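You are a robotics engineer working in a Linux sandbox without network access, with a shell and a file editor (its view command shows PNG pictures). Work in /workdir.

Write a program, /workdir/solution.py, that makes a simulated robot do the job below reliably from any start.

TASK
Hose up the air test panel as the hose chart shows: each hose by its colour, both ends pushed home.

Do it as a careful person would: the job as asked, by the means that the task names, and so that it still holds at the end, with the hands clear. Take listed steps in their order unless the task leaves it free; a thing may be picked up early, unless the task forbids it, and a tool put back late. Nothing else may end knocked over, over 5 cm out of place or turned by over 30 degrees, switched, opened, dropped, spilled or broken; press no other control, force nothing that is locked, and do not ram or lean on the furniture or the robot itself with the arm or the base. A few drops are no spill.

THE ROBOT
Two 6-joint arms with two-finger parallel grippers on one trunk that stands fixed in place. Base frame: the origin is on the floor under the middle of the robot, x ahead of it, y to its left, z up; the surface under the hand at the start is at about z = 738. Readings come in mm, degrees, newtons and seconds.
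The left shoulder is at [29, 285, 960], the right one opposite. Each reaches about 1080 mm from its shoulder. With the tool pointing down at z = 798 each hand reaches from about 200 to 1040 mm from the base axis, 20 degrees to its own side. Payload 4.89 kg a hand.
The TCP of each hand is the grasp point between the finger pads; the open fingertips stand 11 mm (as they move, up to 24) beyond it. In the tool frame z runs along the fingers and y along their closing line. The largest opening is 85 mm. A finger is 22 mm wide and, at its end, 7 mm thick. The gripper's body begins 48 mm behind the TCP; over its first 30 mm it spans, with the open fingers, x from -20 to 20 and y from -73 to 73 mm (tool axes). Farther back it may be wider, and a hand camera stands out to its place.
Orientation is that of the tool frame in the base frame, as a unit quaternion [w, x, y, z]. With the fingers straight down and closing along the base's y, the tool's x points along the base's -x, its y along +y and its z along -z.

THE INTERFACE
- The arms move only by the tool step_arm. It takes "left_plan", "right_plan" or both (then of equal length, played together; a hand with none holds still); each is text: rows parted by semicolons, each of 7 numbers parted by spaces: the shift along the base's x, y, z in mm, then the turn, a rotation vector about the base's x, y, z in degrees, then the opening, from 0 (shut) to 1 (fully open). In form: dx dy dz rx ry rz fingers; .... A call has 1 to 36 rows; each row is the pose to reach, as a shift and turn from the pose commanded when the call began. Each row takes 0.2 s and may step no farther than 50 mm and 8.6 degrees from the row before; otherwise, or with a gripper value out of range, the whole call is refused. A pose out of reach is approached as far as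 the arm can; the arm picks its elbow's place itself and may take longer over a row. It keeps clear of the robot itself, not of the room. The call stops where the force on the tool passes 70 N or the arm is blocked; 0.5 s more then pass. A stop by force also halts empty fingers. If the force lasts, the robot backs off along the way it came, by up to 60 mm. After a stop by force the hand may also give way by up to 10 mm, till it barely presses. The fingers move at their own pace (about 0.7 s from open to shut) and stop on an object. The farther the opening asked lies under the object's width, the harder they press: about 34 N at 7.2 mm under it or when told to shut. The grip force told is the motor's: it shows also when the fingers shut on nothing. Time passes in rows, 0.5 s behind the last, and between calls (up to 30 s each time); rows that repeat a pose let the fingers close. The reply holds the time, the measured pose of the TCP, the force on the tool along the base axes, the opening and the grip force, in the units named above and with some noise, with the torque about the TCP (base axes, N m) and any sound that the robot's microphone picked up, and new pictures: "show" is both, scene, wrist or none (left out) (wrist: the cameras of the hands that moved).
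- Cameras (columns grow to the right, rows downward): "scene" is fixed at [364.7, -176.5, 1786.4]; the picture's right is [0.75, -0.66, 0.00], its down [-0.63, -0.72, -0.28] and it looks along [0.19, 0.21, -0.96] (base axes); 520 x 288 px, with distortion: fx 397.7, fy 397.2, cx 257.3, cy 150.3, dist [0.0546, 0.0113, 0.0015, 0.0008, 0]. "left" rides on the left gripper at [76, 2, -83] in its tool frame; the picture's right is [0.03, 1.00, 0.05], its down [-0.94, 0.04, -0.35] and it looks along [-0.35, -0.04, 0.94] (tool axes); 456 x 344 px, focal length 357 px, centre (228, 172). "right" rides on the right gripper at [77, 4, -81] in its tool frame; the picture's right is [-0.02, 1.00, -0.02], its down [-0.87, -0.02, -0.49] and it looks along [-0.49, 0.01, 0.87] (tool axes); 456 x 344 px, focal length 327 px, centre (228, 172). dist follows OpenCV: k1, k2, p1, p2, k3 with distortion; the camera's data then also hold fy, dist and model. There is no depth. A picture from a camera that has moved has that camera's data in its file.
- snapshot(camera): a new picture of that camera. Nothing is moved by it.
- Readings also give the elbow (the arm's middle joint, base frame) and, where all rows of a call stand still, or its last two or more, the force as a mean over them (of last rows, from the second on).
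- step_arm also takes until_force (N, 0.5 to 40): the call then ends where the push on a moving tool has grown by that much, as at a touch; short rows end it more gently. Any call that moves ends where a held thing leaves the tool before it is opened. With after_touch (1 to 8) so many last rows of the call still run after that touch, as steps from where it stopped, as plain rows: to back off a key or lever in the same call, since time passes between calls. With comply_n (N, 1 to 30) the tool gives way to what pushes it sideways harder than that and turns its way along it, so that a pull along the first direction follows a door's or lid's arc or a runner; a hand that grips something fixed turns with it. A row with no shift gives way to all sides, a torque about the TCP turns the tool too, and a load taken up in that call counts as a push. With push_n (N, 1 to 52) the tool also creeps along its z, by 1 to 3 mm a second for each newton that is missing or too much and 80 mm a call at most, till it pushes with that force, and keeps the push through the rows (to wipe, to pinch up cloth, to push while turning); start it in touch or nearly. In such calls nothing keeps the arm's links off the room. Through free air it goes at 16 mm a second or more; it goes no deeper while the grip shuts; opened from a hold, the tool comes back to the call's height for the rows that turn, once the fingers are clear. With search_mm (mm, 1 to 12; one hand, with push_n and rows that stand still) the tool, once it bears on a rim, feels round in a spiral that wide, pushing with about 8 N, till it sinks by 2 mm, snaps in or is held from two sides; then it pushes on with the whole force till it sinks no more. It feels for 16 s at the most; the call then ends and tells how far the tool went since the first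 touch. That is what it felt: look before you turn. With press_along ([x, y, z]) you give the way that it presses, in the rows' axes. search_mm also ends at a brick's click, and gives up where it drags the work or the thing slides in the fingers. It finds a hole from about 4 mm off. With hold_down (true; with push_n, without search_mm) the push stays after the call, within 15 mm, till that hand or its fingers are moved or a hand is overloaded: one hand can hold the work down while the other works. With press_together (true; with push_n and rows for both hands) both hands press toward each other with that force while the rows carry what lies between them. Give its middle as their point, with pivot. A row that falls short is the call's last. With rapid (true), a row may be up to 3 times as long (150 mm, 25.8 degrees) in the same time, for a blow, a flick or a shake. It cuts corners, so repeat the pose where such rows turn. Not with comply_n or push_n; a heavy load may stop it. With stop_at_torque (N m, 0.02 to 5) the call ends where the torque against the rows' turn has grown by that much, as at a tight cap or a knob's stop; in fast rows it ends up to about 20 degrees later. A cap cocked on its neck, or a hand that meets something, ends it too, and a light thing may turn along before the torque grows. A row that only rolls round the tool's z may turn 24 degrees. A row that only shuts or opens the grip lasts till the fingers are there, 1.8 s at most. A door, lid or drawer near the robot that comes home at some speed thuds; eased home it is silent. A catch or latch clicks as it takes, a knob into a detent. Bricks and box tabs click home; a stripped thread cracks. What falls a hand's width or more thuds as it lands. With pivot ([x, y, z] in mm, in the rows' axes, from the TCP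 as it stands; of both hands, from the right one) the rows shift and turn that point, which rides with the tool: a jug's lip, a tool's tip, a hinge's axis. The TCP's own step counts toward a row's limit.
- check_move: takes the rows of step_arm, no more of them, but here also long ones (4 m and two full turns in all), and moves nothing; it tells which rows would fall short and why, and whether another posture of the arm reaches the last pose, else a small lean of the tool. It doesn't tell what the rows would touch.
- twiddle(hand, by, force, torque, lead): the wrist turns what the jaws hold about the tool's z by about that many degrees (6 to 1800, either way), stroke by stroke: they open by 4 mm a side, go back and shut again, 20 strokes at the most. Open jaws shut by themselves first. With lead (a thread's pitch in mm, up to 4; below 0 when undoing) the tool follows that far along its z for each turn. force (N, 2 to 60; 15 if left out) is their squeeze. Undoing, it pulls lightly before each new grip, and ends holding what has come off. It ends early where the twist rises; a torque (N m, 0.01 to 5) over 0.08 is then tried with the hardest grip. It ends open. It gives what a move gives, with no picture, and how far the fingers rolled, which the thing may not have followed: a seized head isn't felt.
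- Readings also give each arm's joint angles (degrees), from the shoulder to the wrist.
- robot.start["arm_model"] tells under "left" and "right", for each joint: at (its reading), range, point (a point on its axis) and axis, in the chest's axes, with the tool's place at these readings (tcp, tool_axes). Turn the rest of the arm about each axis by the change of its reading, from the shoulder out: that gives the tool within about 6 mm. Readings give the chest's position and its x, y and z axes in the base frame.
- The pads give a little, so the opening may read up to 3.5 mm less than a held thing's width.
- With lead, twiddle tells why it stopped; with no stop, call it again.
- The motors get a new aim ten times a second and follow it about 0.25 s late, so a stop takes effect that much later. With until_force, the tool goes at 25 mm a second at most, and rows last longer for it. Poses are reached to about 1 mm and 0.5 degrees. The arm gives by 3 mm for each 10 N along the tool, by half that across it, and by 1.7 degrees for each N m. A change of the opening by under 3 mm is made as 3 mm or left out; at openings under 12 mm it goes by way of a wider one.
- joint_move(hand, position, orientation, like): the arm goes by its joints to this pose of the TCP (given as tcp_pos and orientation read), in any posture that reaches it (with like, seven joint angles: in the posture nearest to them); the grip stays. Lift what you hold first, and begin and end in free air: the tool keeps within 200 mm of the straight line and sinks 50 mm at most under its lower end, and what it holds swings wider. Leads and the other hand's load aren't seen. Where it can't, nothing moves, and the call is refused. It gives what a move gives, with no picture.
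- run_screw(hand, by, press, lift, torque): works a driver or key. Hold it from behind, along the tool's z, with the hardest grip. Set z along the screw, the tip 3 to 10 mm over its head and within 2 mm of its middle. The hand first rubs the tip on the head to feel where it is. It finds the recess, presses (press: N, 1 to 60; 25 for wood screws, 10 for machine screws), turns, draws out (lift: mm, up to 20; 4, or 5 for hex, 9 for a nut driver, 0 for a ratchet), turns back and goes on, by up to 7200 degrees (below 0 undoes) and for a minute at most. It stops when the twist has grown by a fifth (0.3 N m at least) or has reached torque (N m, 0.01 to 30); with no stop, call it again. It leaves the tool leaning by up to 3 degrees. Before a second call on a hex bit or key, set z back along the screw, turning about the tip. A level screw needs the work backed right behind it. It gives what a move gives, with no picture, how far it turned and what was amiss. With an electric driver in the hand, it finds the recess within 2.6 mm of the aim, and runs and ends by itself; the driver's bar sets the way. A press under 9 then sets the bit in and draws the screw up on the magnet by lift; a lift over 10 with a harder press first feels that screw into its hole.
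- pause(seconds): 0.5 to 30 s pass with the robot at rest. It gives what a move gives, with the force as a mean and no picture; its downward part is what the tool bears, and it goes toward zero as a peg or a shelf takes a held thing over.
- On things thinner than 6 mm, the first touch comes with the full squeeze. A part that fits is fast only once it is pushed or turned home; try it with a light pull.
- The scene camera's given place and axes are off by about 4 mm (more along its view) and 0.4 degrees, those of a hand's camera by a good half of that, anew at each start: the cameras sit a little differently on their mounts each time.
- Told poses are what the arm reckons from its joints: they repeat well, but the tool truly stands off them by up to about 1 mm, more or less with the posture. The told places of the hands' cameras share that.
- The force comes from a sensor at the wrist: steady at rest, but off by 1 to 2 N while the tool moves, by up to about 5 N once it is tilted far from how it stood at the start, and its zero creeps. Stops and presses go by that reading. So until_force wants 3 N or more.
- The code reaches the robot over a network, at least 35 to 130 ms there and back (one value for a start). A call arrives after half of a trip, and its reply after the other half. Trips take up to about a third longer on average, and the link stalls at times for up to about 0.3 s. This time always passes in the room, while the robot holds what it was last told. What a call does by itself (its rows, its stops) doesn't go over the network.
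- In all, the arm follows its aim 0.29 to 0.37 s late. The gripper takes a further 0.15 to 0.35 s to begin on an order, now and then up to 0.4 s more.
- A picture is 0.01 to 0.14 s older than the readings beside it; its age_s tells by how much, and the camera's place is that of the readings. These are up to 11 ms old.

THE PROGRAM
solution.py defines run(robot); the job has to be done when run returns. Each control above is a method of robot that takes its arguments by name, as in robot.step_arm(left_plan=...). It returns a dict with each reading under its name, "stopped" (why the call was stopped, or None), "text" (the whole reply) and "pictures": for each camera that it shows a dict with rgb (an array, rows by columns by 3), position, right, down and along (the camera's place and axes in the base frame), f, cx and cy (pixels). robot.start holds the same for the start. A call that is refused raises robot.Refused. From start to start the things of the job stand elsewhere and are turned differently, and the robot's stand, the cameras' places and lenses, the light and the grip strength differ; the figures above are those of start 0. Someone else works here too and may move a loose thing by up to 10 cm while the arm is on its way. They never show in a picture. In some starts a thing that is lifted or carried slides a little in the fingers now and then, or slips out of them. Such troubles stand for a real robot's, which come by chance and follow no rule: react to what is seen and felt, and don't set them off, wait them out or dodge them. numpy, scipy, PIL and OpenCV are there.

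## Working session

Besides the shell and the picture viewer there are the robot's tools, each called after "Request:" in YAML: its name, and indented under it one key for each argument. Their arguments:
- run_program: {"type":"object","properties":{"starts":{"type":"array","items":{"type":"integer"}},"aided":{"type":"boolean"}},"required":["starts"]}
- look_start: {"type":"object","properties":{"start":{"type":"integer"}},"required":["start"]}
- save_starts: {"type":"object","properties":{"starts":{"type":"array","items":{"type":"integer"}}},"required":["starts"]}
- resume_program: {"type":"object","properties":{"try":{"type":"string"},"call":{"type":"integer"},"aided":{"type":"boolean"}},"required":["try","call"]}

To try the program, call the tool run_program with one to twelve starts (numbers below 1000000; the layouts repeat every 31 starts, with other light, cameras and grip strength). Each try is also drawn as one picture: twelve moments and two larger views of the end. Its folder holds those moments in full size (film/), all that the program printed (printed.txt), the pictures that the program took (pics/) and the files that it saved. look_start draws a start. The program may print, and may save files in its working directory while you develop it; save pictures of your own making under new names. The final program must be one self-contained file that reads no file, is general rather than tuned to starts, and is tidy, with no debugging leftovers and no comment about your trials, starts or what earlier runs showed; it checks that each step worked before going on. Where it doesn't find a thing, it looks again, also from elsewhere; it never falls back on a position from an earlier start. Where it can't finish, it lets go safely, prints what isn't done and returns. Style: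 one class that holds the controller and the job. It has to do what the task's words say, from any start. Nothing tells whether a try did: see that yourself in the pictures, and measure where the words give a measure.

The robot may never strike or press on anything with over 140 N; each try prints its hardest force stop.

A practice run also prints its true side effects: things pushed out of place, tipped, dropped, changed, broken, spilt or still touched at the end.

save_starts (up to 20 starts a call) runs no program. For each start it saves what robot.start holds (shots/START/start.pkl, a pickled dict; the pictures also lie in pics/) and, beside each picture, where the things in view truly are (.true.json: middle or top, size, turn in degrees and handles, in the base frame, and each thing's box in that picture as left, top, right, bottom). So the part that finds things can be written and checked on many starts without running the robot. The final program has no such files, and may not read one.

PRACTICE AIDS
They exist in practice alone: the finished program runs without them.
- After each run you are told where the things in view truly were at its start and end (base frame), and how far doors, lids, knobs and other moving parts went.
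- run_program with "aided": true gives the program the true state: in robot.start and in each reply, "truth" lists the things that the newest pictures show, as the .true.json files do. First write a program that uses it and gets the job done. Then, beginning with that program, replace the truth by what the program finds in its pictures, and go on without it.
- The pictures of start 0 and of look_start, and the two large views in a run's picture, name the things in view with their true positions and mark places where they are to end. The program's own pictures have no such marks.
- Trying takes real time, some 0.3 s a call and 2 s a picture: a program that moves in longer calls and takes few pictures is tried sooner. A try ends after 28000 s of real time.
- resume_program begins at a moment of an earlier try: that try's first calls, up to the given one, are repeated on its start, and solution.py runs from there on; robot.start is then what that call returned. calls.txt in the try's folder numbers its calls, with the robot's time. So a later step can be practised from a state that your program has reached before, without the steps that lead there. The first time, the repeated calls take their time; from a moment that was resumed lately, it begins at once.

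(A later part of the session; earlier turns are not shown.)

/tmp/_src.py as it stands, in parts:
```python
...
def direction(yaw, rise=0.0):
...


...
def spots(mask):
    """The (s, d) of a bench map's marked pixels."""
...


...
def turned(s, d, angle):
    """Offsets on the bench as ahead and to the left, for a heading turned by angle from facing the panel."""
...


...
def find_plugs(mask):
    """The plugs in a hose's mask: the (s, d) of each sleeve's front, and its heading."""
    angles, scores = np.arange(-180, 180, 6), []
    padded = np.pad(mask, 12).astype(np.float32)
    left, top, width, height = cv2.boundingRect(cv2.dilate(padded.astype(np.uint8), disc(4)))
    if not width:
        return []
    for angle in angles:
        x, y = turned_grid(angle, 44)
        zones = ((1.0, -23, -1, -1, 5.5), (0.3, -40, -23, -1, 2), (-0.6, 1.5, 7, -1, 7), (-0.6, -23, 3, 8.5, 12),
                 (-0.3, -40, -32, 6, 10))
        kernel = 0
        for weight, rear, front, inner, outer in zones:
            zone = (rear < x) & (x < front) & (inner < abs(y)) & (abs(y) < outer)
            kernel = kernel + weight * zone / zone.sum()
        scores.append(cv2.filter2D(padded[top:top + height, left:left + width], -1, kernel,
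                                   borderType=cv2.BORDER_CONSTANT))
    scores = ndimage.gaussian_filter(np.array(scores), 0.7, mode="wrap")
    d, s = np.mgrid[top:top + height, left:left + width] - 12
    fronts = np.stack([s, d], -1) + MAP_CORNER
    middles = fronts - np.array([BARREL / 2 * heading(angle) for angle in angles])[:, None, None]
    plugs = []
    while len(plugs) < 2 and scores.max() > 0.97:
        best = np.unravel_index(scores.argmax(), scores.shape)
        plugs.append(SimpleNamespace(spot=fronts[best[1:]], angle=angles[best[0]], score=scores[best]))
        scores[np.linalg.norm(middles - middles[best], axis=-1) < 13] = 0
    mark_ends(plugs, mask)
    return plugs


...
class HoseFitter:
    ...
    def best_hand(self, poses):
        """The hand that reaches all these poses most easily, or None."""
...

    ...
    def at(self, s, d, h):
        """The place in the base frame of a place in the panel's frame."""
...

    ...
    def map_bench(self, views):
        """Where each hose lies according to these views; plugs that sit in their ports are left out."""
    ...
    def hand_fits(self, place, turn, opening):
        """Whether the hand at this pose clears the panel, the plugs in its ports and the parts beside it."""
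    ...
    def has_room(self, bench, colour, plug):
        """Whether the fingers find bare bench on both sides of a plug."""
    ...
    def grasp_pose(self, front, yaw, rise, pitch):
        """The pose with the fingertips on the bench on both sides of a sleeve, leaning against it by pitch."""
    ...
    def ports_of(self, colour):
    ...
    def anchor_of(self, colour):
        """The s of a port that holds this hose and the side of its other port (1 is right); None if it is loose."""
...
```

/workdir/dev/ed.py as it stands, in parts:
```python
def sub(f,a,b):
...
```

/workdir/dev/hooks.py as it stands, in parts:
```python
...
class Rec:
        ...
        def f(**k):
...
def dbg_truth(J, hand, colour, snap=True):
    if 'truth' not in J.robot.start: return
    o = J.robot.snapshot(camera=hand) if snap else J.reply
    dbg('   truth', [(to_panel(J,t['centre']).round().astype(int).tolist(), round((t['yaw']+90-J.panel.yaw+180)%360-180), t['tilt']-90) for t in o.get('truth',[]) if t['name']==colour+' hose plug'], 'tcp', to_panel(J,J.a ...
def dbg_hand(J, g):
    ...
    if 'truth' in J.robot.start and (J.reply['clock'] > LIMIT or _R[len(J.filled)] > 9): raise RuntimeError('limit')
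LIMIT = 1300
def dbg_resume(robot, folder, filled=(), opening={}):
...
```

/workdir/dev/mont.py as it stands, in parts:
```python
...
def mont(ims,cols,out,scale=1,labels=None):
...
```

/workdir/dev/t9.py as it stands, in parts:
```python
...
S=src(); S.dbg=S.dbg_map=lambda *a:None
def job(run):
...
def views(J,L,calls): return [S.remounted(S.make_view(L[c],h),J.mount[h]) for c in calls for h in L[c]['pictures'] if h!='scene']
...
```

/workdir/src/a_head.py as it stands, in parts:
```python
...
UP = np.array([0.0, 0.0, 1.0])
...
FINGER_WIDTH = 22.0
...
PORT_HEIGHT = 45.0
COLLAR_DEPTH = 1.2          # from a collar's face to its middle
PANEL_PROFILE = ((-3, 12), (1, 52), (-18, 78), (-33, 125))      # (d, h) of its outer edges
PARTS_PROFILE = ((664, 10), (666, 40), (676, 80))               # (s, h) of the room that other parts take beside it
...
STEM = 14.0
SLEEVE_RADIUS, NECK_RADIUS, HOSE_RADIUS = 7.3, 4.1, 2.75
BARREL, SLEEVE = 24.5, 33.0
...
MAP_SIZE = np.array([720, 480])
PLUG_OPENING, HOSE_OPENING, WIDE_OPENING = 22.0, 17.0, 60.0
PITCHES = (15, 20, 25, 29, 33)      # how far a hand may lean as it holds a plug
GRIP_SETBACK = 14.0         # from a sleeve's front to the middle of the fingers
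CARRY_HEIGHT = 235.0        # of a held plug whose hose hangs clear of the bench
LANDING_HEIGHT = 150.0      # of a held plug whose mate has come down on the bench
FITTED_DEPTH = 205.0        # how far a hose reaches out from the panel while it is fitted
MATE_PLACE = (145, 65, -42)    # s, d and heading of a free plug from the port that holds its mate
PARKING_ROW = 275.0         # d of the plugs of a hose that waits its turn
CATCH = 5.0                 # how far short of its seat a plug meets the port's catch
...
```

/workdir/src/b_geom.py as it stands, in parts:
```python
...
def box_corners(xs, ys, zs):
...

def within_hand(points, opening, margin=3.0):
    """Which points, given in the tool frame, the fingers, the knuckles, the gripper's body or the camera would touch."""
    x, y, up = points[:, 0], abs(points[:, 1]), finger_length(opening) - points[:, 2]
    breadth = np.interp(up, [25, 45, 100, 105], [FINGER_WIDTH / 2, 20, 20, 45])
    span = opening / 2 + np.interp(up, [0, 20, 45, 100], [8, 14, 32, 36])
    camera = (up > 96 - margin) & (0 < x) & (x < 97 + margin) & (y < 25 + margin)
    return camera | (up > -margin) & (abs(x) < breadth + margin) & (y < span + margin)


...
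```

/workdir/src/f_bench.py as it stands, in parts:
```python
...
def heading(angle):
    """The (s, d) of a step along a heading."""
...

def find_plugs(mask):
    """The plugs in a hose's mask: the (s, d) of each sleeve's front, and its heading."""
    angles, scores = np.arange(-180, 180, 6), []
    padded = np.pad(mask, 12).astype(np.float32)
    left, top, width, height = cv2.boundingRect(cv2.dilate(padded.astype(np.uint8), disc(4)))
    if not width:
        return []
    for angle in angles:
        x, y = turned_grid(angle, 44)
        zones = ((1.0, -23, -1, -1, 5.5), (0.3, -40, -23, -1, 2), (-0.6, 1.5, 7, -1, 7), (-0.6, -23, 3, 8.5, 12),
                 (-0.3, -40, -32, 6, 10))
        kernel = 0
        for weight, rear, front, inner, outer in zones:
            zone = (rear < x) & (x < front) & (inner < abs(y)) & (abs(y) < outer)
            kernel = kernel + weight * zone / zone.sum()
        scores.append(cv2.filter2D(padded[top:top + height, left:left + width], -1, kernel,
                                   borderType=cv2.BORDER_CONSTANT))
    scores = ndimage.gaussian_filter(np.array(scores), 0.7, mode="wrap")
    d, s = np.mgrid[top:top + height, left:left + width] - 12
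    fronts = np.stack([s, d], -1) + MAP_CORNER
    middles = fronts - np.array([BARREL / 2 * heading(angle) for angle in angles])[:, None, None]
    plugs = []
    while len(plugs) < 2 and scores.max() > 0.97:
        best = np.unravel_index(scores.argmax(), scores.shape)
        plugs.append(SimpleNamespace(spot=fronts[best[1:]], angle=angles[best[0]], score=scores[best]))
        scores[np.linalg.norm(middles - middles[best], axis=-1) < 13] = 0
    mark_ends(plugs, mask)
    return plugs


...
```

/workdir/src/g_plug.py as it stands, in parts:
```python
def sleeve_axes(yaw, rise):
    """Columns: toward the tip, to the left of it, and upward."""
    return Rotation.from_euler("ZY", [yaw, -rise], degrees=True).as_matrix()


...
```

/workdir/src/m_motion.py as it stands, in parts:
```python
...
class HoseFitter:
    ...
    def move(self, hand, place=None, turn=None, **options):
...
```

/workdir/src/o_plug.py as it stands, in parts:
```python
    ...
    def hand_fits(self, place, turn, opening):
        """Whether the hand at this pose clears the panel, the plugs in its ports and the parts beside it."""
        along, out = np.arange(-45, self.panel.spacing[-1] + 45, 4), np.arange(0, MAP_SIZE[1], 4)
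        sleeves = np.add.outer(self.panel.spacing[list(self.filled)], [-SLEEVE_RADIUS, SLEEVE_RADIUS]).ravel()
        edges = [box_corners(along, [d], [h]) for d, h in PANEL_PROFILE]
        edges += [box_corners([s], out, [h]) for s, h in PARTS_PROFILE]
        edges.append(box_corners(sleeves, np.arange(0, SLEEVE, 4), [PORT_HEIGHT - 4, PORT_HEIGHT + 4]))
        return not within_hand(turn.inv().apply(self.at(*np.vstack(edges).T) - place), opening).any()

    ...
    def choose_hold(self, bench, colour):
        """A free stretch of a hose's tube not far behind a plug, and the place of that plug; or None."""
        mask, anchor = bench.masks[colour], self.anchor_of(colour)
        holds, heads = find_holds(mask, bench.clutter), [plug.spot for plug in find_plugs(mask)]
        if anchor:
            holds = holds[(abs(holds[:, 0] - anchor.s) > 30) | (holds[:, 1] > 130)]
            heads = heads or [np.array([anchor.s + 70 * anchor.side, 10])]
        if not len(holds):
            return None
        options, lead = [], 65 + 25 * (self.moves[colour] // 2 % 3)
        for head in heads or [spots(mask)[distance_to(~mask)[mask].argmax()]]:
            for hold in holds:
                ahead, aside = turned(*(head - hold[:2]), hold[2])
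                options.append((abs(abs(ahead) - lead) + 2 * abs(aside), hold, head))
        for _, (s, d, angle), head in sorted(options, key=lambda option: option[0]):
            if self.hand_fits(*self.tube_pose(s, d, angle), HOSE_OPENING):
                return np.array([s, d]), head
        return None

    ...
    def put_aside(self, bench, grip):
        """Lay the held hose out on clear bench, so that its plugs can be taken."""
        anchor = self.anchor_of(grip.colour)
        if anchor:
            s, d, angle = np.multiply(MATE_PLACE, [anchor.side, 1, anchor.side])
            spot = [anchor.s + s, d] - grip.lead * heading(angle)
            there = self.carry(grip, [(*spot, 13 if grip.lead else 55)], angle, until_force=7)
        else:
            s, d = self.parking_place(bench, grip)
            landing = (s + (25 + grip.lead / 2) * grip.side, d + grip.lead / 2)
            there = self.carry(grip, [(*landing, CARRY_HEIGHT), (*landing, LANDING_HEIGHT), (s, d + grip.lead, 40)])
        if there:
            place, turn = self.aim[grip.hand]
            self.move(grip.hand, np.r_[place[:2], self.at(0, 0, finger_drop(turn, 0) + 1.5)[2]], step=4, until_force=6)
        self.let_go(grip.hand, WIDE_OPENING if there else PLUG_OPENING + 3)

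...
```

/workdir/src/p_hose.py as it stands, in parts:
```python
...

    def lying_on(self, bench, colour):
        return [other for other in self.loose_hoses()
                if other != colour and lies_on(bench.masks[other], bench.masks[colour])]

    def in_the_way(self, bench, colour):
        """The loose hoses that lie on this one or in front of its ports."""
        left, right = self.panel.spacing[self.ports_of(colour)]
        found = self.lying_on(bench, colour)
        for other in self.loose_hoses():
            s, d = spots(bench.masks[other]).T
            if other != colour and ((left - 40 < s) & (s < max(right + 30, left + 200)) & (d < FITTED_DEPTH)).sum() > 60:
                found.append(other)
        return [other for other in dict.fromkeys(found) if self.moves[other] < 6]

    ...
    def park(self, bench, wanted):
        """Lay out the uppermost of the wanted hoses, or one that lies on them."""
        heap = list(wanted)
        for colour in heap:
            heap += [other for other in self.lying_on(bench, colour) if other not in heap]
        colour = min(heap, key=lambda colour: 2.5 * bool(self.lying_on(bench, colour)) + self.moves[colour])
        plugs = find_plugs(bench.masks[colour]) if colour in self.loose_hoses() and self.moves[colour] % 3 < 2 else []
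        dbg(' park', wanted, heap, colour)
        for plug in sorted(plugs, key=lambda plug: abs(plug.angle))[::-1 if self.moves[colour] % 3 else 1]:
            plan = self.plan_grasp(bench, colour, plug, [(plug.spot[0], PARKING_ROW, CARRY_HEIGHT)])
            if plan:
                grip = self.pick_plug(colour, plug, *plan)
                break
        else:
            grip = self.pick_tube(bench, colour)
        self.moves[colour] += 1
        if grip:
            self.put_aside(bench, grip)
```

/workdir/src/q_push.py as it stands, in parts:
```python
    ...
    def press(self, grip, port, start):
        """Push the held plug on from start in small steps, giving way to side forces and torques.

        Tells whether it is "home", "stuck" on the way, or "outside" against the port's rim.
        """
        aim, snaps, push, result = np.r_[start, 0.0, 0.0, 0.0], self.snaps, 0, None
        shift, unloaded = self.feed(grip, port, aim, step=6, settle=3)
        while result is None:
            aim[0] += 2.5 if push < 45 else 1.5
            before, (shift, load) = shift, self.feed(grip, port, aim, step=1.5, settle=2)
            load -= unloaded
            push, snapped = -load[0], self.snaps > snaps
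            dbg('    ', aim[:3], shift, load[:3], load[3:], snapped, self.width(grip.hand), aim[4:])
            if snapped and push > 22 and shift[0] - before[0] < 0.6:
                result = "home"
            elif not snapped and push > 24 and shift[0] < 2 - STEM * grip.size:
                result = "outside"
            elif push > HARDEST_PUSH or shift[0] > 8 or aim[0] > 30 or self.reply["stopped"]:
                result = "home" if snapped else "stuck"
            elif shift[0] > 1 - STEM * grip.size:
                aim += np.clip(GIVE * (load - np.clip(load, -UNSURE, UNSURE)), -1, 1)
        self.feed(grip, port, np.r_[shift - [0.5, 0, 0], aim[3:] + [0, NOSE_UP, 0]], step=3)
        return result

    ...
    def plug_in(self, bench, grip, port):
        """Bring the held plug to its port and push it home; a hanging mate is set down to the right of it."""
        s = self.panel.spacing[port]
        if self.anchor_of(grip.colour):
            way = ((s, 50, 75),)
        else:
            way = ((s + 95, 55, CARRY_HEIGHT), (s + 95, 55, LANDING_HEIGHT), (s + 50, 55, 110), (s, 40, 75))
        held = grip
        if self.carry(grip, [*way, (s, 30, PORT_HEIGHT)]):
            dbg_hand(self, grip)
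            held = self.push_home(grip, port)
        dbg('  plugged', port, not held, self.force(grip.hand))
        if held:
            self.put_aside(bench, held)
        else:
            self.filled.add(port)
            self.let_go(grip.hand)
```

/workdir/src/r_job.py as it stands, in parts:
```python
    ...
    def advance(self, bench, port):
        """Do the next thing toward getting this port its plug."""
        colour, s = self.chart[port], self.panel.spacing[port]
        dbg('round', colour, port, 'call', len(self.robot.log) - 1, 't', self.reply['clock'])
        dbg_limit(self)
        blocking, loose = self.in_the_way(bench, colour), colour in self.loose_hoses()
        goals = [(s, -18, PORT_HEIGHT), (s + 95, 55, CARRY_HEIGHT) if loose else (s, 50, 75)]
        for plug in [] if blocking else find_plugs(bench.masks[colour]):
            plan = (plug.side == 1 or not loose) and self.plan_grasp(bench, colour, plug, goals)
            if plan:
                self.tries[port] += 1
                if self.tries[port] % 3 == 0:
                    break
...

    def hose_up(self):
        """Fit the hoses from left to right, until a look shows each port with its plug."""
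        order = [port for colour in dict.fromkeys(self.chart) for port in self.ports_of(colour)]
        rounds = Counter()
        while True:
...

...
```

```bash
cd /workdir; cat dev/t9.py dev/ev.py dev/ed.py dev/mont.py dev/crop.py; ls runs/016_start7 | head -50
```

```text
import sys,re; sys.path.insert(0,'/workdir/dev')
from util import *
from types import SimpleNamespace as NS
S=src(); S.dbg=S.dbg_map=lambda *a:None
def job(run):
    L=loadlog(run); P=pickle.load(open(f'/workdir/runs/{run}/panel.pkl','rb'))
    J=S.HoseFitter(NS(start=L[0])); J.chart=P.pop('chart'); J.panel=NS(**P); J.mount=J.panel.mount
    t=open(f'/workdir/runs/{run}/dbg.txt').read(); R=[]
    for m in re.finditer(r'round (\w+) (\d+) call (\d+)',t):
        R.append((int(m.group(3)),{int(p) for p in re.findall(r'plugged (\d) True',t[:m.start()])}))
    return J,L,R
def views(J,L,calls): return [S.remounted(S.make_view(L[c],h),J.mount[h]) for c in calls for h in L[c]['pictures'] if h!='scene']
if __name__=='__main__':
  for st in (0,1,2,3,5,6,9,11):
    J,L,R=job(f'013_start{st}'); on=[];off=[];blind=0
    for c,f in R:
        V=views(J,L,[c])
        for k,s in enumerate(J.panel.spacing):
            d,x=np.mgrid[6:22,-3:4]; sh=[]
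            for v in V:
                px=S.project(v,J.at(s+x,d,45))
                if S.sample(v.free,px).min()>0.99:
                    rgb=S.balanced(v.rgb,v.free>0); sh.append(S.colour_masks(S.sample(rgb,px),np.median(rgb[v.free>0]))[J.chart[k]].mean())
            if not sh: blind+=1
            else: (on if k in f else off).append((round(max(sh),2),k))
    print(st,'on',sorted(on)[:4],'off',sorted(off)[-3:],'blind',blind,'eye',[round(J.eye[h][1]) for h in S.HANDS],[round(v.f) for v in V])
# terse story of each run
import re,sys,glob
for a in sys.argv[1:]:
  for f in sorted(glob.glob(f'/workdir/runs/{a}/dbg.txt' if '_' in a else f'/workdir/runs/{a}_start*/dbg.txt')):
    o=[];mp=0;n=0
    for l in open(f):
        w=l.split()
        if l.startswith('     ['): n+=1; continue
        if not w: continue
        if w[0]=='map': mp=w[1]
        elif w[0]=='round': o.append(f'|{mp}')
        elif w[0]=='park': o.append('P'+w[-1][:3])
        elif w[0]=='plug' and w[-1]=='None': o.append('nofit')
        elif w[0]=='tube': o.append('T' if w[-1]!='None' else 'T-none')
        elif w[0]=='touch' and (w[-1]=='False' or float(w[2])>4): o.append('touch'+w[2])
        elif w[0]=='plugged': o.append(w[1]+('+' if w[2]=='True' else 'FAIL')+(f'({n})' if n>15 else '')); n=0
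        elif w[0] in('LOST','bad','EMPTY?','hose','Traceback','BLOCKED'): o.append(' '.join(w[:5])[:40])
    print(f.split('/')[-2],' '.join(o))
def sub(f,a,b):
    p='/workdir/src/'+f; t=open(p).read(); assert t.count(a)==1,(f,a,t.count(a)); open(p,'w').write(t.replace(a,b))
import sys,cv2,numpy as np
def mont(ims,cols,out,scale=1,labels=None):
    ims=[cv2.resize(i,None,fx=scale,fy=scale,interpolation=cv2.INTER_CUBIC if scale>1 else cv2.INTER_AREA) if scale!=1 else i.copy() for i in ims]
    h=max(i.shape[0] for i in ims); w=max(i.shape[1] for i in ims)
    rows=(len(ims)+cols-1)//cols
    M=np.zeros((rows*h,cols*w,3),np.uint8)
    for k,i in enumerate(ims):
        r,c=divmod(k,cols); M[r*h:r*h+i.shape[0],c*w:c*w+i.shape[1]]=i
        if labels:
            cv2.putText(M,str(labels[k]),(c*w+3,r*h+14),0,0.5,(0,0,0),3); cv2.putText(M,str(labels[k]),(c*w+3,r*h+14),0,0.5,(0,255,255),1)
    cv2.imwrite(out,M)
if __name__=='__main__':
    out,cols,scale=sys.argv[1],int(sys.argv[2]),float(sys.argv[3])
    fs=sys.argv[4:]
    mont([cv2.imread(f) for f in fs],cols,out,scale,[f.split('/')[-1][:-4] for f in fs])
# crop.py run cols  start:x0:n,n,n ...
import sys; sys.path.insert(0,'/workdir/dev')
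from mont import *
ims=[];lab=[]
for a in sys.argv[3:]:
    st,x,ns=a.split(':'); x=int(x)
    for n in ns.split(','): ims.append(cv2.imread(f'/workdir/runs/{sys.argv[1]}_start{st}/map{int(n):03d}.jpg')[:250,x:x+280]); lab.append(f'{st}:{n}')
mont(ims,int(sys.argv[2]),'/workdir/dev/a.png',0.9,lab)
calls.txt
dbg.txt
film
film.png
log.pkl
map000.jpg
map001.jpg
map002.jpg
map003.jpg
map004.jpg
map005.jpg
map006.jpg
map007.jpg
map008.jpg
map009.jpg
map010.jpg
map011.jpg
map012.jpg
map013.jpg
map014.jpg
map015.jpg
map016.jpg
map017.jpg
map018.jpg
map019.jpg
map020.jpg
map021.jpg
map022.jpg
map023.jpg
map024.jpg
map025.jpg
map026.jpg
map027.jpg
map028.jpg
map029.jpg
map030.jpg
map031.jpg
map032.jpg
panel.pkl
pics
printed.txt
solution.py
```

View /workdir/dev/a.png

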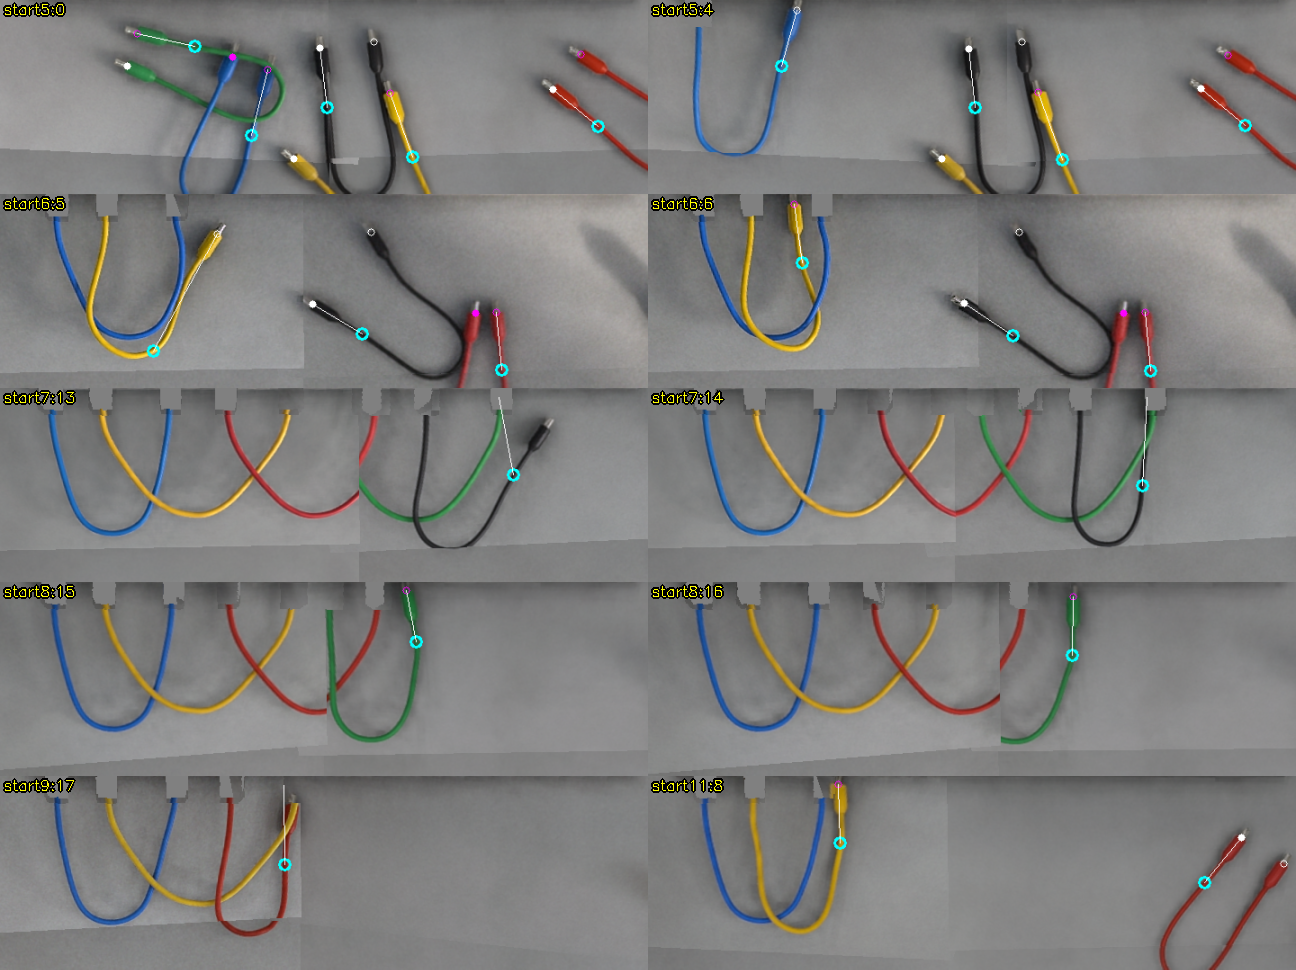

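```bash
cd /workdir/dev && cat util.py; cat > t16.py <<'E'
from t9 import *
from mont import mont
J,L,R=job('016_start7'); c,J.filled=R[13]
keep=[]; S.dbg_map=lambda p,s,m:keep.append(p)
B=J.map_bench(views(J,L,range(c-2,c+1))); im=keep[0]
m=B.masks['black']
a=im[:120,520:660].clip(0,255).astype('u1')[:,:,::-1]
mont([a,np.dstack([m[:120,520:660]*255]*3).astype('u1')],2,'/workdir/dev/a.png',4)
print(im[50,590:615].max(axis=1).round())
E
python3 t16.py
```

```text
import json,cv2,numpy as np,pickle
def load(path):
    if path.endswith('.png'): path=path[:-4]
    d=json.load(open(path+'.json')); d={k:(np.array(v) if isinstance(v,list) else v) for k,v in d.items()}
    d['rgb']=cv2.imread(path+'.png')[:,:,::-1].copy(); return d
def ray(c,u,v):
    d=c['right']*(u-c['cx'])/c['f']+c['down']*(v-c['cy'])/c['f']+c['along']; return d/np.linalg.norm(d)
def tri(obs):
    A=np.zeros((3,3));b=np.zeros(3)
    for c,u,v in obs:
        d=ray(c,u,v);M=np.eye(3)-np.outer(d,d);A+=M;b+=M@c['position']
    p=np.linalg.solve(A,b)
    return p,[round(float(np.linalg.norm(np.cross(p-c['position'],ray(c,u,v)))),2) for c,u,v in obs]
def onz(c,u,v,z):
    d=ray(c,u,v);return c['position']+d*(z-c['position'][2])/d[2]
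def loadlog(run):
    L=pickle.load(open(f'/workdir/runs/{run}/log.pkl','rb'))
    for o in L:
        for p in o['pictures'].values():
            if p['rgb'].ndim<3: p['rgb']=cv2.imdecode(p['rgb'],1)
    return L
def src():
    import glob,types
    m=types.ModuleType('S'); code=''.join(open(f).read() for f in sorted(glob.glob('/workdir/src/*.py')))
    open('/tmp/_src.py','w').write(code); exec(compile(code,'/tmp/_src.py','exec'),m.__dict__); return m
np.set_printoptions(precision=2,suppress=True,linewidth=200)
[ 63.  65.  65.  58.  44.  29.  24.  22.  23.  26.  30.  32.  33.  39.  64.  86.  93.  85.  71.  67.  89. 104. 106. 108. 110.]
```

View /workdir/dev/a.png

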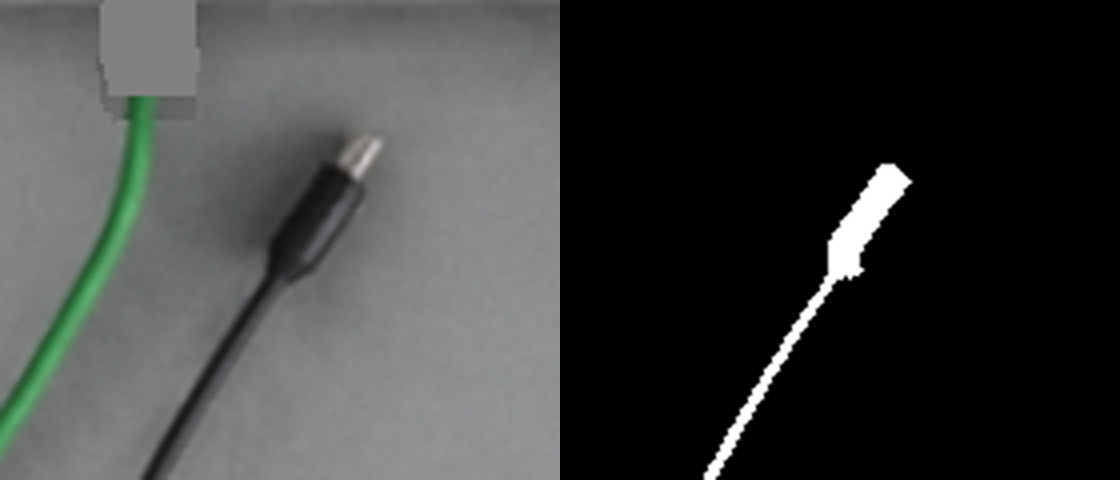

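```bash
cd /workdir/dev && cat > t17.py <<'E'
from t9 import *
for a in sys.argv[1:]:
    run,k=a.split(':'); J,L,R=job(run); c,J.filled=R[int(k)]
    B=J.map_bench(views(J,L,range(c-2,c+1)))
    for col in S.COLOURS:
        if J.anchor_of(col) and not set(J.ports_of(col))<=J.filled:
            for p in S.find_plugs(B.masks[col]):
                print(a,col,p.spot,p.angle,round(p.score,2),'room',J.has_room(B,col,p),[(pt,J.best_hand([g:=J.grasp_pose(J.at(*p.spot,7.3),J.panel.yaw+p.angle,0,pt)]),J.hand_fits(*g,22)) for pt in S.PITCHES])
                for o,m in B.masks.items():
                    ah,asd=S.turned(*(S.spots(m)-p.spot).T,p.angle); z=(-28<ah)&(ah<-1)&(abs(asd)<25)
                    if z.any(): print('   ',o,asd[z].min().round(),asd[z].max().round())
E
python3 t17.py 016_start8:15 016_start8:16 016_start11:8 016_start6:6
cat > t18.py <<'E'
# plug candidate scores vs truth
from t9 import *
import glob,multiprocessing as mp
code=open('/tmp/_src.py').read().replace('len(plugs) < 2 and scores.max() > 0.97','len(plugs) < 3 and scores.max() > 0.7')
exec(compile(code,'x','exec'),S.__dict__)
def one(run):
    J,L,R=job(run); out=[]; n=2 if run<'016' else 3
    for k,(c,J.filled) in enumerate(R):
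        B=J.map_bench(views(J,L,range(c-n+1,c+1)))
        T={}
        for cc in range(c-n+1,c+1):
            for t in L[cc].get('truth',[]):
                if t['name'].endswith('hose plug'):
                    fr=np.array(t['centre'])+0.2*t['size'][2]*S.direction(t['yaw']+90,t['tilt']-90); v=fr-J.panel.ports[0]
                    q=np.array([v@S.direction(J.panel.yaw-90),-v@S.direction(J.panel.yaw),v[2]+45,(t['yaw']+90-J.panel.yaw+180)%360-180])
                    l=T.setdefault(t['name'].split()[0],[])
                    if all(np.linalg.norm(q[:3]-x[:3])>5 for x in l): l.append(q)
        for col in S.COLOURS:
            if set(J.ports_of(col))<=J.filled: continue
            ts=[t for t in T.get(col,[]) if t[2]<35]; used=set()
            for p in S.find_plugs(B.masks[col]):
                m=[i for i,t in enumerate(ts) if np.linalg.norm(t[:2]-p.spot)<12 and abs((t[3]-p.angle+180)%360-180)<25]
                used|=set(m); out.append((run,k,col,'T' if m else 'F',round(float(p.score),2),tuple(p.spot.tolist())))
            for i,t in enumerate(ts):
                if i not in used: out.append((run,k,col,'M',0,tuple(t[:2].round().tolist())))
    return out
runs=[f.split('/')[-2] for p in sys.argv[1:] for f in sorted(glob.glob(f'/workdir/runs/{p}_*/panel.pkl'))]
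with mp.Pool(8) as P: O=sum(P.map(one,runs),[])
pickle.dump(O,open('/tmp/sc.pkl','wb'))
for kind in 'TF':
  for blk in (0,1):
    s=[o[4] for o in O if o[3]==kind and (o[2]=='black')==blk]; print(kind,'black' if blk else 'col',np.histogram(s,[.7,.75,.8,.85,.9,.95,1,1.1,1.2,2])[0])
print([o[:3]+o[5:] for o in O if o[3]=='M'])
E
nproc; time python3 t18.py 013 016
```

```text
016_start8:15 green [381   9] 12 1.21 room True [(15, 'right', False), (20, 'right', False), (25, 'right', False), (29, 'right', False), (33, 'right', False)]
    green -7.0 7.0
016_start8:16 green [402  16] 0 1.22 room True [(15, 'right', False), (20, 'right', False), (25, 'right', False), (29, 'right', False), (33, 'right', False)]
    green -7.0 7.0
016_start11:8 yellow [141   9] 6 1.15 room True [(15, 'left', False), (20, 'left', False), (25, 'left', False), (29, 'left', False), (33, 'left', False)]
    yellow -7.0 10.0
    blue 17.0 24.0
016_start6:6 yellow [92 11] 6 1.2 room True [(15, 'left', False), (20, 'left', False), (25, 'left', False), (29, 'left', False), (33, 'left', False)]
    yellow -6.0 7.0
    blue -25.0 -25.0
2
T col [  0   1   0   2   0   2  31 500 544]
T black [  0   0   1   3  11  15  53 306 106]
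F col [ 81 158 346 141  32  10  43  34  44]
F black [13 64 75 68 29  7  3  0  0]
[('013_start1', 9, 'black', (230.0, 297.0)), ('013_start1', 19, 'black', (429.0, 128.0)), ('013_start5', 0, 'green', (102.0, 42.0)), ('013_start5', 0, 'green', (89.0, 81.0)), ('013_start5', 1, 'green', (543.0, 314.0)), ('013_start5', 1, 'green', (457.0, 295.0)), ('013_start5', 1, 'blue', (251.0, 106.0)), ('013_start5', 1, 'blue', (266.0, 95.0)), ('013_start5', 2, 'yellow', (458.0, 108.0)), ('013_start5', 2, 'green', (543.0, 314.0)), ('013_start5', 2, 'green', (457.0, 295.0)), ('013_start5', 2, 'blue', (427.0, 82.0)), ('013_start5', 2, 'blue', (444.0, 75.0)), ('013_start5', 3, 'green', (537.0, 311.0)), ('013_start5', 3, 'green', (456.0, 295.0)), ('013_start5', 3, 'blue', (495.0, 169.0)), ('013_start5', 3, 'blue', (513.0, 165.0)), ('013_start5', 3, 'black', (645.0, 240.0)), ('013_start5', 4, 'green', (534.0, 329.0)), ('013_start5', 4, 'green', (453.0, 312.0)), ('013_start5', 4, 'blue', (483.0, 263.0)), ('013_start5', 4, 'blue', (502.0, 264.0)), ('013_start5', 5, 'green', (504.0, 346.0)), ('013_start5', 5, 'green', (399.0, 333.0)), ('013_start5', 5, 'blue', (412.0, 299.0)), ('013_start5', 5, 'blue', (425.0, 311.0)), ('013_start5', 6, 'green', (408.0, 351.0)), ('013_start5', 6, 'green', (310.0, 349.0)), ('013_start5', 6, 'blue', (245.0, 314.0)), ('013_start5', 6, 'blue', (263.0, 311.0)), ('013_start5', 6, 'black', (290.0, 270.0)), ('013_start5', 7, 'yellow', (394.0, 273.0)), ('013_start5', 7, 'green', (355.0, 380.0)), ('013_start5', 7, 'green', (280.0, 346.0)), ('013_start5', 7, 'blue', (236.0, 295.0)), ('013_start5', 7, 'blue', (249.0, 309.0)), ('013_start6', 0, 'red', (479.0, 130.0)), ('013_start6', 1, 'red', (479.0, 130.0)), ('013_start6', 2, 'red', (479.0, 130.0)), ('013_start6', 3, 'red', (479.0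, 130.0)), ('013_start9', 0, 'red', (521.0, 82.0)), ('013_start9', 0, 'red', (537.0, 70.0)), ('013_start9', 1, 'red', (521.0, 82.0)), ('013_start9', 1, 'red', (537.0, 70.0)), ('013_start9', 2, 'red', (521.0, 82.0)), ('013_start9', 2, 'red', (537.0, 70.0)), ('013_start9', 3, 'red', (521.0, 82.0)), ('013_start9', 3, 'red', (537.0, 70.0)), ('013_start9', 4, 'red', (521.0, 82.0)), ('013_start9', 4, 'red', (537.0, 70.0)), ('013_start9', 5, 'red', (429.0, 150.0)), ('013_start9', 5, 'red', (443.0, 135.0)), ('013_start9', 6, 'red', (508.0, 217.0)), ('013_start9', 6, 'red', (518.0, 201.0)), ('013_start9', 7, 'red', (547.0, 310.0)), ('013_start9', 7, 'red', (560.0, 298.0)), ('013_start9', 8, 'red', (444.0, 322.0)), ('013_start9', 8, 'red', (452.0, 310.0)), ('013_start9', 9, 'red', (391.0, 330.0)), ('013_start9', 9, 'red', (366.0, 311.0)), ('013_start9', 10, 'red', (391.0, 330.0)), ('013_start9', 10, 'red', (366.0, 311.0)), ('013_start9', 11, 'red', (391.0, 330.0)), ('013_start9', 11, 'red', (366.0, 311.0)), ('016_start5', 0, 'green', (102.0, 42.0)), ('016_start5', 0, 'green', (89.0, 81.0)), ('016_start5', 1, 'green', (533.0, 310.0)), ('016_start5', 1, 'green', (447.0, 294.0)), ('016_start5', 1, 'blue', (253.0, 107.0)), ('016_start5', 1, 'blue', (267.0, 96.0)), ('016_start5', 2, 'green', (533.0, 310.0)), ('016_start5', 2, 'green', (447.0, 294.0)), ('016_start5', 2, 'blue', (109.0, 296.0)), ('016_start5', 2, 'blue', (58.0, 292.0)), ('016_start5', 3, 'green', (533.0, 310.0)), ('016_start5', 3, 'green', (447.0, 294.0)), ('016_start5', 3, 'blue', (100.0, 50.0)), ('016_start5', 4, 'green', (533.0, 310.0)), ('016_start5', 4, 'green', (447.0, 294.0)), ('016_start5', 4, 'blue', (89.0, 31.0)), ('016_start5', 5, 'green', (533.0, 310.0)), ('016_start5', 5, 'green', (447.0, 294.0)), ('016_start5',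 5, 'blue', (89.0, 32.0)), ('016_start5', 6, 'green', (533.0, 310.0)), ('016_start5', 6, 'green', (447.0, 294.0)), ('016_start5', 6, 'blue', (87.0, 31.0)), ('016_start5', 7, 'green', (533.0, 310.0)), ('016_start5', 7, 'green', (447.0, 294.0)), ('016_start5', 7, 'blue', (87.0, 31.0)), ('016_start5', 8, 'green', (533.0, 310.0)), ('016_start5', 8, 'green', (447.0, 294.0)), ('016_start5', 8, 'blue', (87.0, 33.0)), ('016_start5', 9, 'green', (533.0, 310.0)), ('016_start5', 9, 'green', (447.0, 294.0)), ('016_start5', 9, 'blue', (87.0, 32.0)), ('016_start5', 10, 'green', (533.0, 310.0)), ('016_start5', 10, 'green', (447.0, 294.0)), ('016_start5', 10, 'blue', (88.0, 32.0)), ('016_start5', 11, 'green', (533.0, 310.0)), ('016_start5', 11, 'green', (447.0, 294.0)), ('016_start5', 11, 'blue', (88.0, 32.0)), ('016_start5', 12, 'green', (533.0, 310.0)), ('016_start5', 12, 'green', (447.0, 294.0)), ('016_start5', 12, 'blue', (87.0, 32.0)), ('016_start6', 0, 'red', (479.0, 130.0)), ('016_start6', 1, 'red', (479.0, 130.0)), ('016_start6', 2, 'red', (479.0, 130.0)), ('016_start6', 3, 'red', (479.0, 130.0)), ('016_start6', 10, 'yellow', (75.0, 10.0)), ('016_start6', 10, 'yellow', (35.0, 21.0)), ('016_start7', 14, 'black', (491.0, 11.0)), ('016_start7', 16, 'black', (493.0, 11.0)), ('016_start7', 17, 'black', (496.0, 12.0)), ('016_start7', 19, 'black', (493.0, 11.0)), ('016_start7', 20, 'black', (495.0, 12.0)), ('016_start7', 22, 'black', (493.0, 11.0)), ('016_start9', 0, 'red', (521.0, 82.0)), ('016_start9', 0, 'red', (537.0, 70.0)), ('016_start9', 1, 'red', (521.0, 82.0)), ('016_start9', 1, 'red', (537.0, 70.0)), ('016_start9', 2, 'red', (521.0, 82.0)), ('016_start9', 2, 'red', (537.0, 70.0)), ('016_start9', 3, 'red', (521.0, 82.0)), ('016_start9', 3, 'red', (537.0, 70.0)), ('016_start9',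 4, 'red', (521.0, 82.0)), ('016_start9', 4, 'red', (537.0, 70.0)), ('016_start9', 5, 'red', (521.0, 82.0)), ('016_start9', 5, 'red', (537.0, 70.0)), ('016_start9', 6, 'red', (521.0, 82.0)), ('016_start9', 6, 'red', (537.0, 70.0)), ('016_start9', 7, 'red', (521.0, 82.0)), ('016_start9', 7, 'red', (537.0, 70.0)), ('016_start9', 8, 'red', (521.0, 82.0)), ('016_start9', 8, 'red', (537.0, 70.0)), ('016_start9', 9, 'red', (247.0, 283.0)), ('016_start9', 9, 'red', (214.0, 277.0)), ('016_start9', 10, 'red', (247.0, 283.0)), ('016_start9', 10, 'red', (214.0, 277.0)), ('016_start9', 11, 'red', (247.0, 283.0)), ('016_start9', 11, 'red', (214.0, 277.0)), ('016_start9', 12, 'red', (247.0, 283.0)), ('016_start9', 12, 'red', (214.0, 277.0)), ('016_start9', 13, 'red', (247.0, 283.0)), ('016_start9', 13, 'red', (214.0, 277.0)), ('016_start9', 14, 'red', (248.0, 282.0)), ('016_start9', 14, 'red', (214.0, 277.0)), ('016_start9', 15, 'red', (249.0, 282.0)), ('016_start9', 15, 'red', (214.0, 277.0)), ('016_start9', 16, 'red', (252.0, 276.0)), ('016_start9', 16, 'red', (214.0, 274.0)), ('016_start9', 17, 'red', (250.0, 51.0)), ('016_start9', 18, 'red', (247.0, 53.0)), ('016_start9', 19, 'red', (244.0, 52.0)), ('016_start9', 20, 'red', (245.0, 51.0)), ('016_start9', 21, 'red', (280.0, 76.0))]
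real	3m3.883s
user	5m29.493s
sys	0m17.358s
```

```bash
cd /workdir/dev && cat > t19.py <<'E'
from t9 import *
import multiprocessing as mp
def one(run):
    J,L,R=job(run); out={}
    def B(k):
        c,J.filled=R[k]; return J.map_bench(views(J,L,range(c-2,c+1)))
    b=B(0)
    for col in S.COLOURS:
        ps=sorted(S.find_plugs(b.masks[col]),key=lambda p:-p.side)
        out[col]=[np.round(S.turned(*(ps[1].spot-ps[0].spot),ps[0].angle)).astype(int).tolist()[::-1]+[int(ps[1].angle-ps[0].angle)] if len(ps)==2 else None]
    done=set()
    for k,(c,f) in enumerate(R):
        J.filled=f
        for col in S.COLOURS:
            if len(set(J.ports_of(col))&f)==1 and col not in done:
                done.add(col); b=B(k); ps=S.find_plugs(b.masks[col])
                out[col].append([int(ps[0].spot[0]-J.anchor_of(col).s),int(ps[0].spot[1]),int(ps[0].angle)] if ps else 'hid')
    return run[9:]+' '+' '.join(f'{c[:3]}{v}'.replace(' ','') for c,v in out.items())
with mp.Pool(2) as P: print('\n'.join(P.map(one,[f'016_start{k}' for k in range(4,12)])))
E
python3 t19.py
```

```text
4 red[[-90,-10,-12],[149,102,-60]] yel[[-89,15,-6],[164,82,-60]] gre[[-81,-10,-6],[146,106,-60]] blu[[-83,-12,-12],[148,109,-66]] bla[[-60,0,0],[149,111,-66]]
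5 red[[-50,-2,0]] yel[[-126,-31,-30]] gre[[-37,5,12]] blu[[-41,3,12],[110,32,-30]] bla[[-60,1,0]]
6 red[None] yel[[-15,0,24],[120,44,-36]] gre[[-78,0,-6]] blu[[-154,-61,-78],[142,61,-78]] bla[[-100,-4,-24]]
7 red[[-136,-36,-36],[122,47,-36]] yel[[-86,-8,-12],[131,60,-42]] gre[[-66,3,6],[113,32,-24]] blu[[-59,0,0],[123,44,-36]] bla[[-60,0,0],'hid']
8 red[[-67,-3,0],[113,33,-30]] yel[[-99,-54,-36],[122,86,-54]] gre[[-54,-2,24],[66,9,12]] blu[[-65,-1,0],[121,38,-30]] bla[[-51,6,6]]
9 red[[-34,0,-42],'hid'] yel[[-34,9,12],[142,76,-48]] gre[[-89,-86,-54],[99,144,-84]] blu[[-34,2,18],[123,46,-30]] bla[[-118,-42,-36],[120,74,-48]]
10 red[[-22,4,12],[140,82,-48]] yel[[-36,8,12],[149,98,-60]] gre[[-65,-3,-6],[143,92,-54]] blu[[-62,3,0],[140,80,-48]] bla[None,[141,83,-54]]
11 red[[-55,4,0]] yel[[-74,10,12],[91,9,6]] gre[[-35,0,12]] blu[[-60,0,0],[120,41,-36]] bla[[-72,-1,-6]]
```

```bash
cd /workdir && rm -rf src_018 && cp -r src src_018 && cd dev && python3 - <<'E'
from ed import sub
sub('a_head.py','PITCHES = (15, 20, 25, 29, 33) ','PITCHES = (15, 20, 25, 30, 35) ')
sub('a_head.py','MATE_PLACE = (145, 65, -42)    # s, d and heading of a free plug from the port that holds its mate\n','SPREADS = (55.0, 145.0)     # how far aside of its mate\'s port a free plug is laid\n')
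sub('b_geom.py','''    breadth = np.interp(up, [25, 45, 100, 105], [FINGER_WIDTH / 2, 20, 20, 45])
    span = opening / 2 + np.interp(up, [0, 20, 45, 100], [8, 14, 32, 36])
    camera = (up > 96 - margin) & (0 < x) & (x < 97 + margin) & (y < 25 + margin)
    return camera | (up''','''    breadth = np.interp(up, [18, 22, 100, 105], [FINGER_WIDTH / 2, 14, 14, 45])
    span = opening / 2 + np.interp(up, [0, 20, 45, 100], [8, 14, 32, 36])
    links = (up > 38 - margin) & (abs(x) < 20 + margin) & (y < opening / 2 + 15 + margin)
    camera = (up > 96 - margin) & (0 < x) & (x < 97 + margin) & (y < 25 + margin)
    return links | camera | (up''')
sub('f_bench.py','''def find_plugs(mask):
    """The plugs in a hose's mask: the (s, d) of each sleeve's front, and its heading."""''','''def find_plugs(mask, count):
    """Up to count plugs in a hose's mask: the (s, d) of each sleeve's front, and its heading."""''')
sub('f_bench.py','while len(plugs) < 2 and scores.max() > 0.97:','while len(plugs) < count and scores.max() > 0.88:')
sub('o_plug.py','''        """Whether the hand at this pose clears the panel, the plugs in its ports and the parts beside it."""
        along, out = np.arange(-45, self.panel.spacing[-1] + 45, 4), np.arange(0, MAP_SIZE[1], 4)
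        sleeves = np.add.outer(self.panel.spacing[list(self.filled)], [-SLEEVE_RADIUS, SLEEVE_RADIUS]).ravel()
        edges = [box_corners(along, [d], [h]) for d, h in PANEL_PROFILE]
        edges += [box_corners([s], out, [h]) for s, h in PARTS_PROFILE]
        edges.append(box_corners(sleeves, np.arange(0, SLEEVE, 4), [PORT_HEIGHT - 4, PORT_HEIGHT + 4]))
''','''        """Whether the hand, coming down to this pose, clears the panel, the plugs in it and the parts beside it."""
        along, out = np.arange(-45, self.panel.spacing[-1] + 45, 4), np.arange(0, MAP_SIZE[1], 4)
        edges = [box_corners(along, [d], np.arange(h, 0, -8)) for d, h in PANEL_PROFILE]
        edges += [box_corners([s], out, [h]) for s, h in PARTS_PROFILE]
        for s in self.panel.spacing[list(self.filled)]:
            for radius, length in ((SLEEVE_RADIUS, BARREL), (NECK_RADIUS, SLEEVE)):
                edges.append(box_corners([s - radius, s + radius], np.arange(COLLAR_DEPTH + length, 0, -4),
                                         np.arange(PORT_HEIGHT + radius, 0, -8)))
''')
sub('o_plug.py','''        dbg_hand(self, grip)
        return grip
''','''        dbg_hand(self, grip)
        if seen.spot[1] < 30:
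            self.move(hand, place + 8 * UP - (30 - seen.spot[1]) * direction(self.panel.yaw), step=8)
        return grip
''')
sub('o_plug.py','[plug.spot for plug in find_plugs(mask)]','[plug.spot for plug in self.free_plugs(bench, colour)]')
sub('o_plug.py','anchor.s + 70 * anchor.side, 10','anchor.s + SPREADS[0] * anchor.side, STEM')
sub('o_plug.py','''            s, d, angle = np.multiply(MATE_PLACE, [anchor.side, 1, anchor.side])
            spot = [anchor.s + s, d] - grip.lead * heading(angle)
''','''            near, far = anchor.s + anchor.side * np.array(SPREADS)
            s = near if abs(self.panel.spacing[list(self.filled)] - near).min() > 40 else far
            angle = (near - s) / 2
            spot = [s, 55] - grip.lead * heading(angle)
''')
sub('p_hose.py','''    def lying_on(self''','''    def free_plugs(self, bench, colour):
        return find_plugs(bench.masks[colour], len(set(self.ports_of(colour)) - self.filled))

    def lying_on(self''')
sub('p_hose.py','(s < max(right + 30, left + 200))','(s < right + 40)')
sub('p_hose.py','plugs = find_plugs(bench.masks[colour]) if','plugs = self.free_plugs(bench, colour) if')
sub('q_push.py','push > 24 and','push > 16 and')
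sub('q_push.py','to the right of it','to the left of it')
sub('q_push.py','way = ((s + 95, 55, CARRY_HEIGHT), (s + 95, 55, LANDING_HEIGHT), (s + 50, 55, 110), (s, 40, 75))','way = ((s - 20, 55, CARRY_HEIGHT), (s - 20, 55, LANDING_HEIGHT), (s, 45, 75))')
sub('r_job.py','(s + 95, 55, CARRY_HEIGHT) if loose','(s, 55, CARRY_HEIGHT) if loose')
sub('r_job.py','find_plugs(bench.masks[colour])','self.free_plugs(bench, colour)')
sub('r_job.py','plug.side == 1 or','plug.side == -1 or')
sub('r_job.py','''from left to right, until''','''from left to right, each with its right end first, until''')
sub('r_job.py','for port in self.ports_of(colour)]','for port in self.ports_of(colour)[::-1]]')
E
sed -i 's/^LIMIT = 1300/LIMIT = 1500/' hooks.py; sed -i 's/S.find_plugs(B.masks\[col\])/J.free_plugs(B,col)/g' t11.py t17.py
python3 t17.py 016_start8:15 016_start8:16 016_start11:8 016_start7:13 | grep room; cd .. ; dev/build.sh dev/run_dev.py
```

```text
016_start8:15 green [381   9] 12 1.21 room True [(15, 'right', False), (20, 'right', False), (25, 'right', False), (30, 'right', False), (35, 'right', False)]
016_start8:16 green [402  16] 0 1.22 room True [(15, 'right', False), (20, 'right', False), (25, 'right', False), (30, 'right', False), (35, 'right', False)]
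016_start11:8 yellow [141   9] 6 1.15 room True [(15, 'left', False), (20, 'left', False), (25, 'left', False), (30, 'left', False), (35, 'left', False)]
016_start7:13 black [534  41] -30 0.91 room True [(15, 'right', False), (20, 'right', False), (25, 'right', False), (30, 'right', True), (35, 'right', True)]
```

```bash
cd /workdir/dev && python3 - <<'E'
from ed import sub
sub('a_head.py','PITCHES = (15, 20, 25, 30, 35)      #','PITCHES = (15, 20, 25, 30, 35, 40)      #')
sub('b_geom.py','margin=3.0','margin=2.0')
sub('o_plug.py','(NECK_RADIUS, SLEEVE))','(NECK_RADIUS, SLEEVE - 2))')
E
cat > t20.py <<'E'
from t9 import *
J,L,R=job('016_start7'); J.filled={8,9}
for d in (9,16,25,40):
  for a in (-12,0,12):
    print(d,a,[next((pt for pt in S.PITCHES if J.hand_fits(*J.grasp_pose(J.at(595-x,d,7.3),J.panel.yaw+a,0,pt),22)),0) for x in range(20,91,5)])
E
python3 t20.py; cd ..; dev/build.sh dev/run_dev.py
```

```text
9 -12 [0, 0, 40, 40, 30, 20, 40, 0, 0, 0, 0, 0, 0, 0, 0]
9 0 [0, 0, 0, 0, 0, 40, 30, 30, 40, 0, 0, 0, 0, 0, 0]
9 12 [0, 0, 0, 0, 0, 0, 0, 0, 20, 25, 35, 40, 0, 0, 0]
16 -12 [0, 0, 35, 25, 20, 15, 30, 0, 0, 0, 0, 0, 0, 0, 0]
16 0 [0, 0, 0, 35, 35, 30, 20, 20, 30, 35, 35, 0, 0, 0, 0]
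16 12 [0, 0, 0, 0, 0, 0, 0, 30, 15, 15, 25, 35, 0, 0, 0]
25 -12 [0, 20, 15, 15, 15, 15, 15, 25, 30, 35, 40, 0, 0, 0, 0]
25 0 [0, 0, 25, 25, 20, 15, 15, 15, 15, 20, 25, 25, 0, 0, 0]
25 12 [0, 0, 0, 40, 35, 30, 25, 15, 15, 15, 15, 15, 20, 0, 0]
40 -12 [15, 15, 15, 15, 15, 15, 15, 15, 15, 15, 15, 15, 15, 15, 15]
40 0 [15, 15, 15, 15, 15, 15, 15, 15, 15, 15, 15, 15, 15, 15, 15]
40 12 [15, 15, 15, 15, 15, 15, 15, 15, 15, 15, 15, 15, 15, 15, 15]
```

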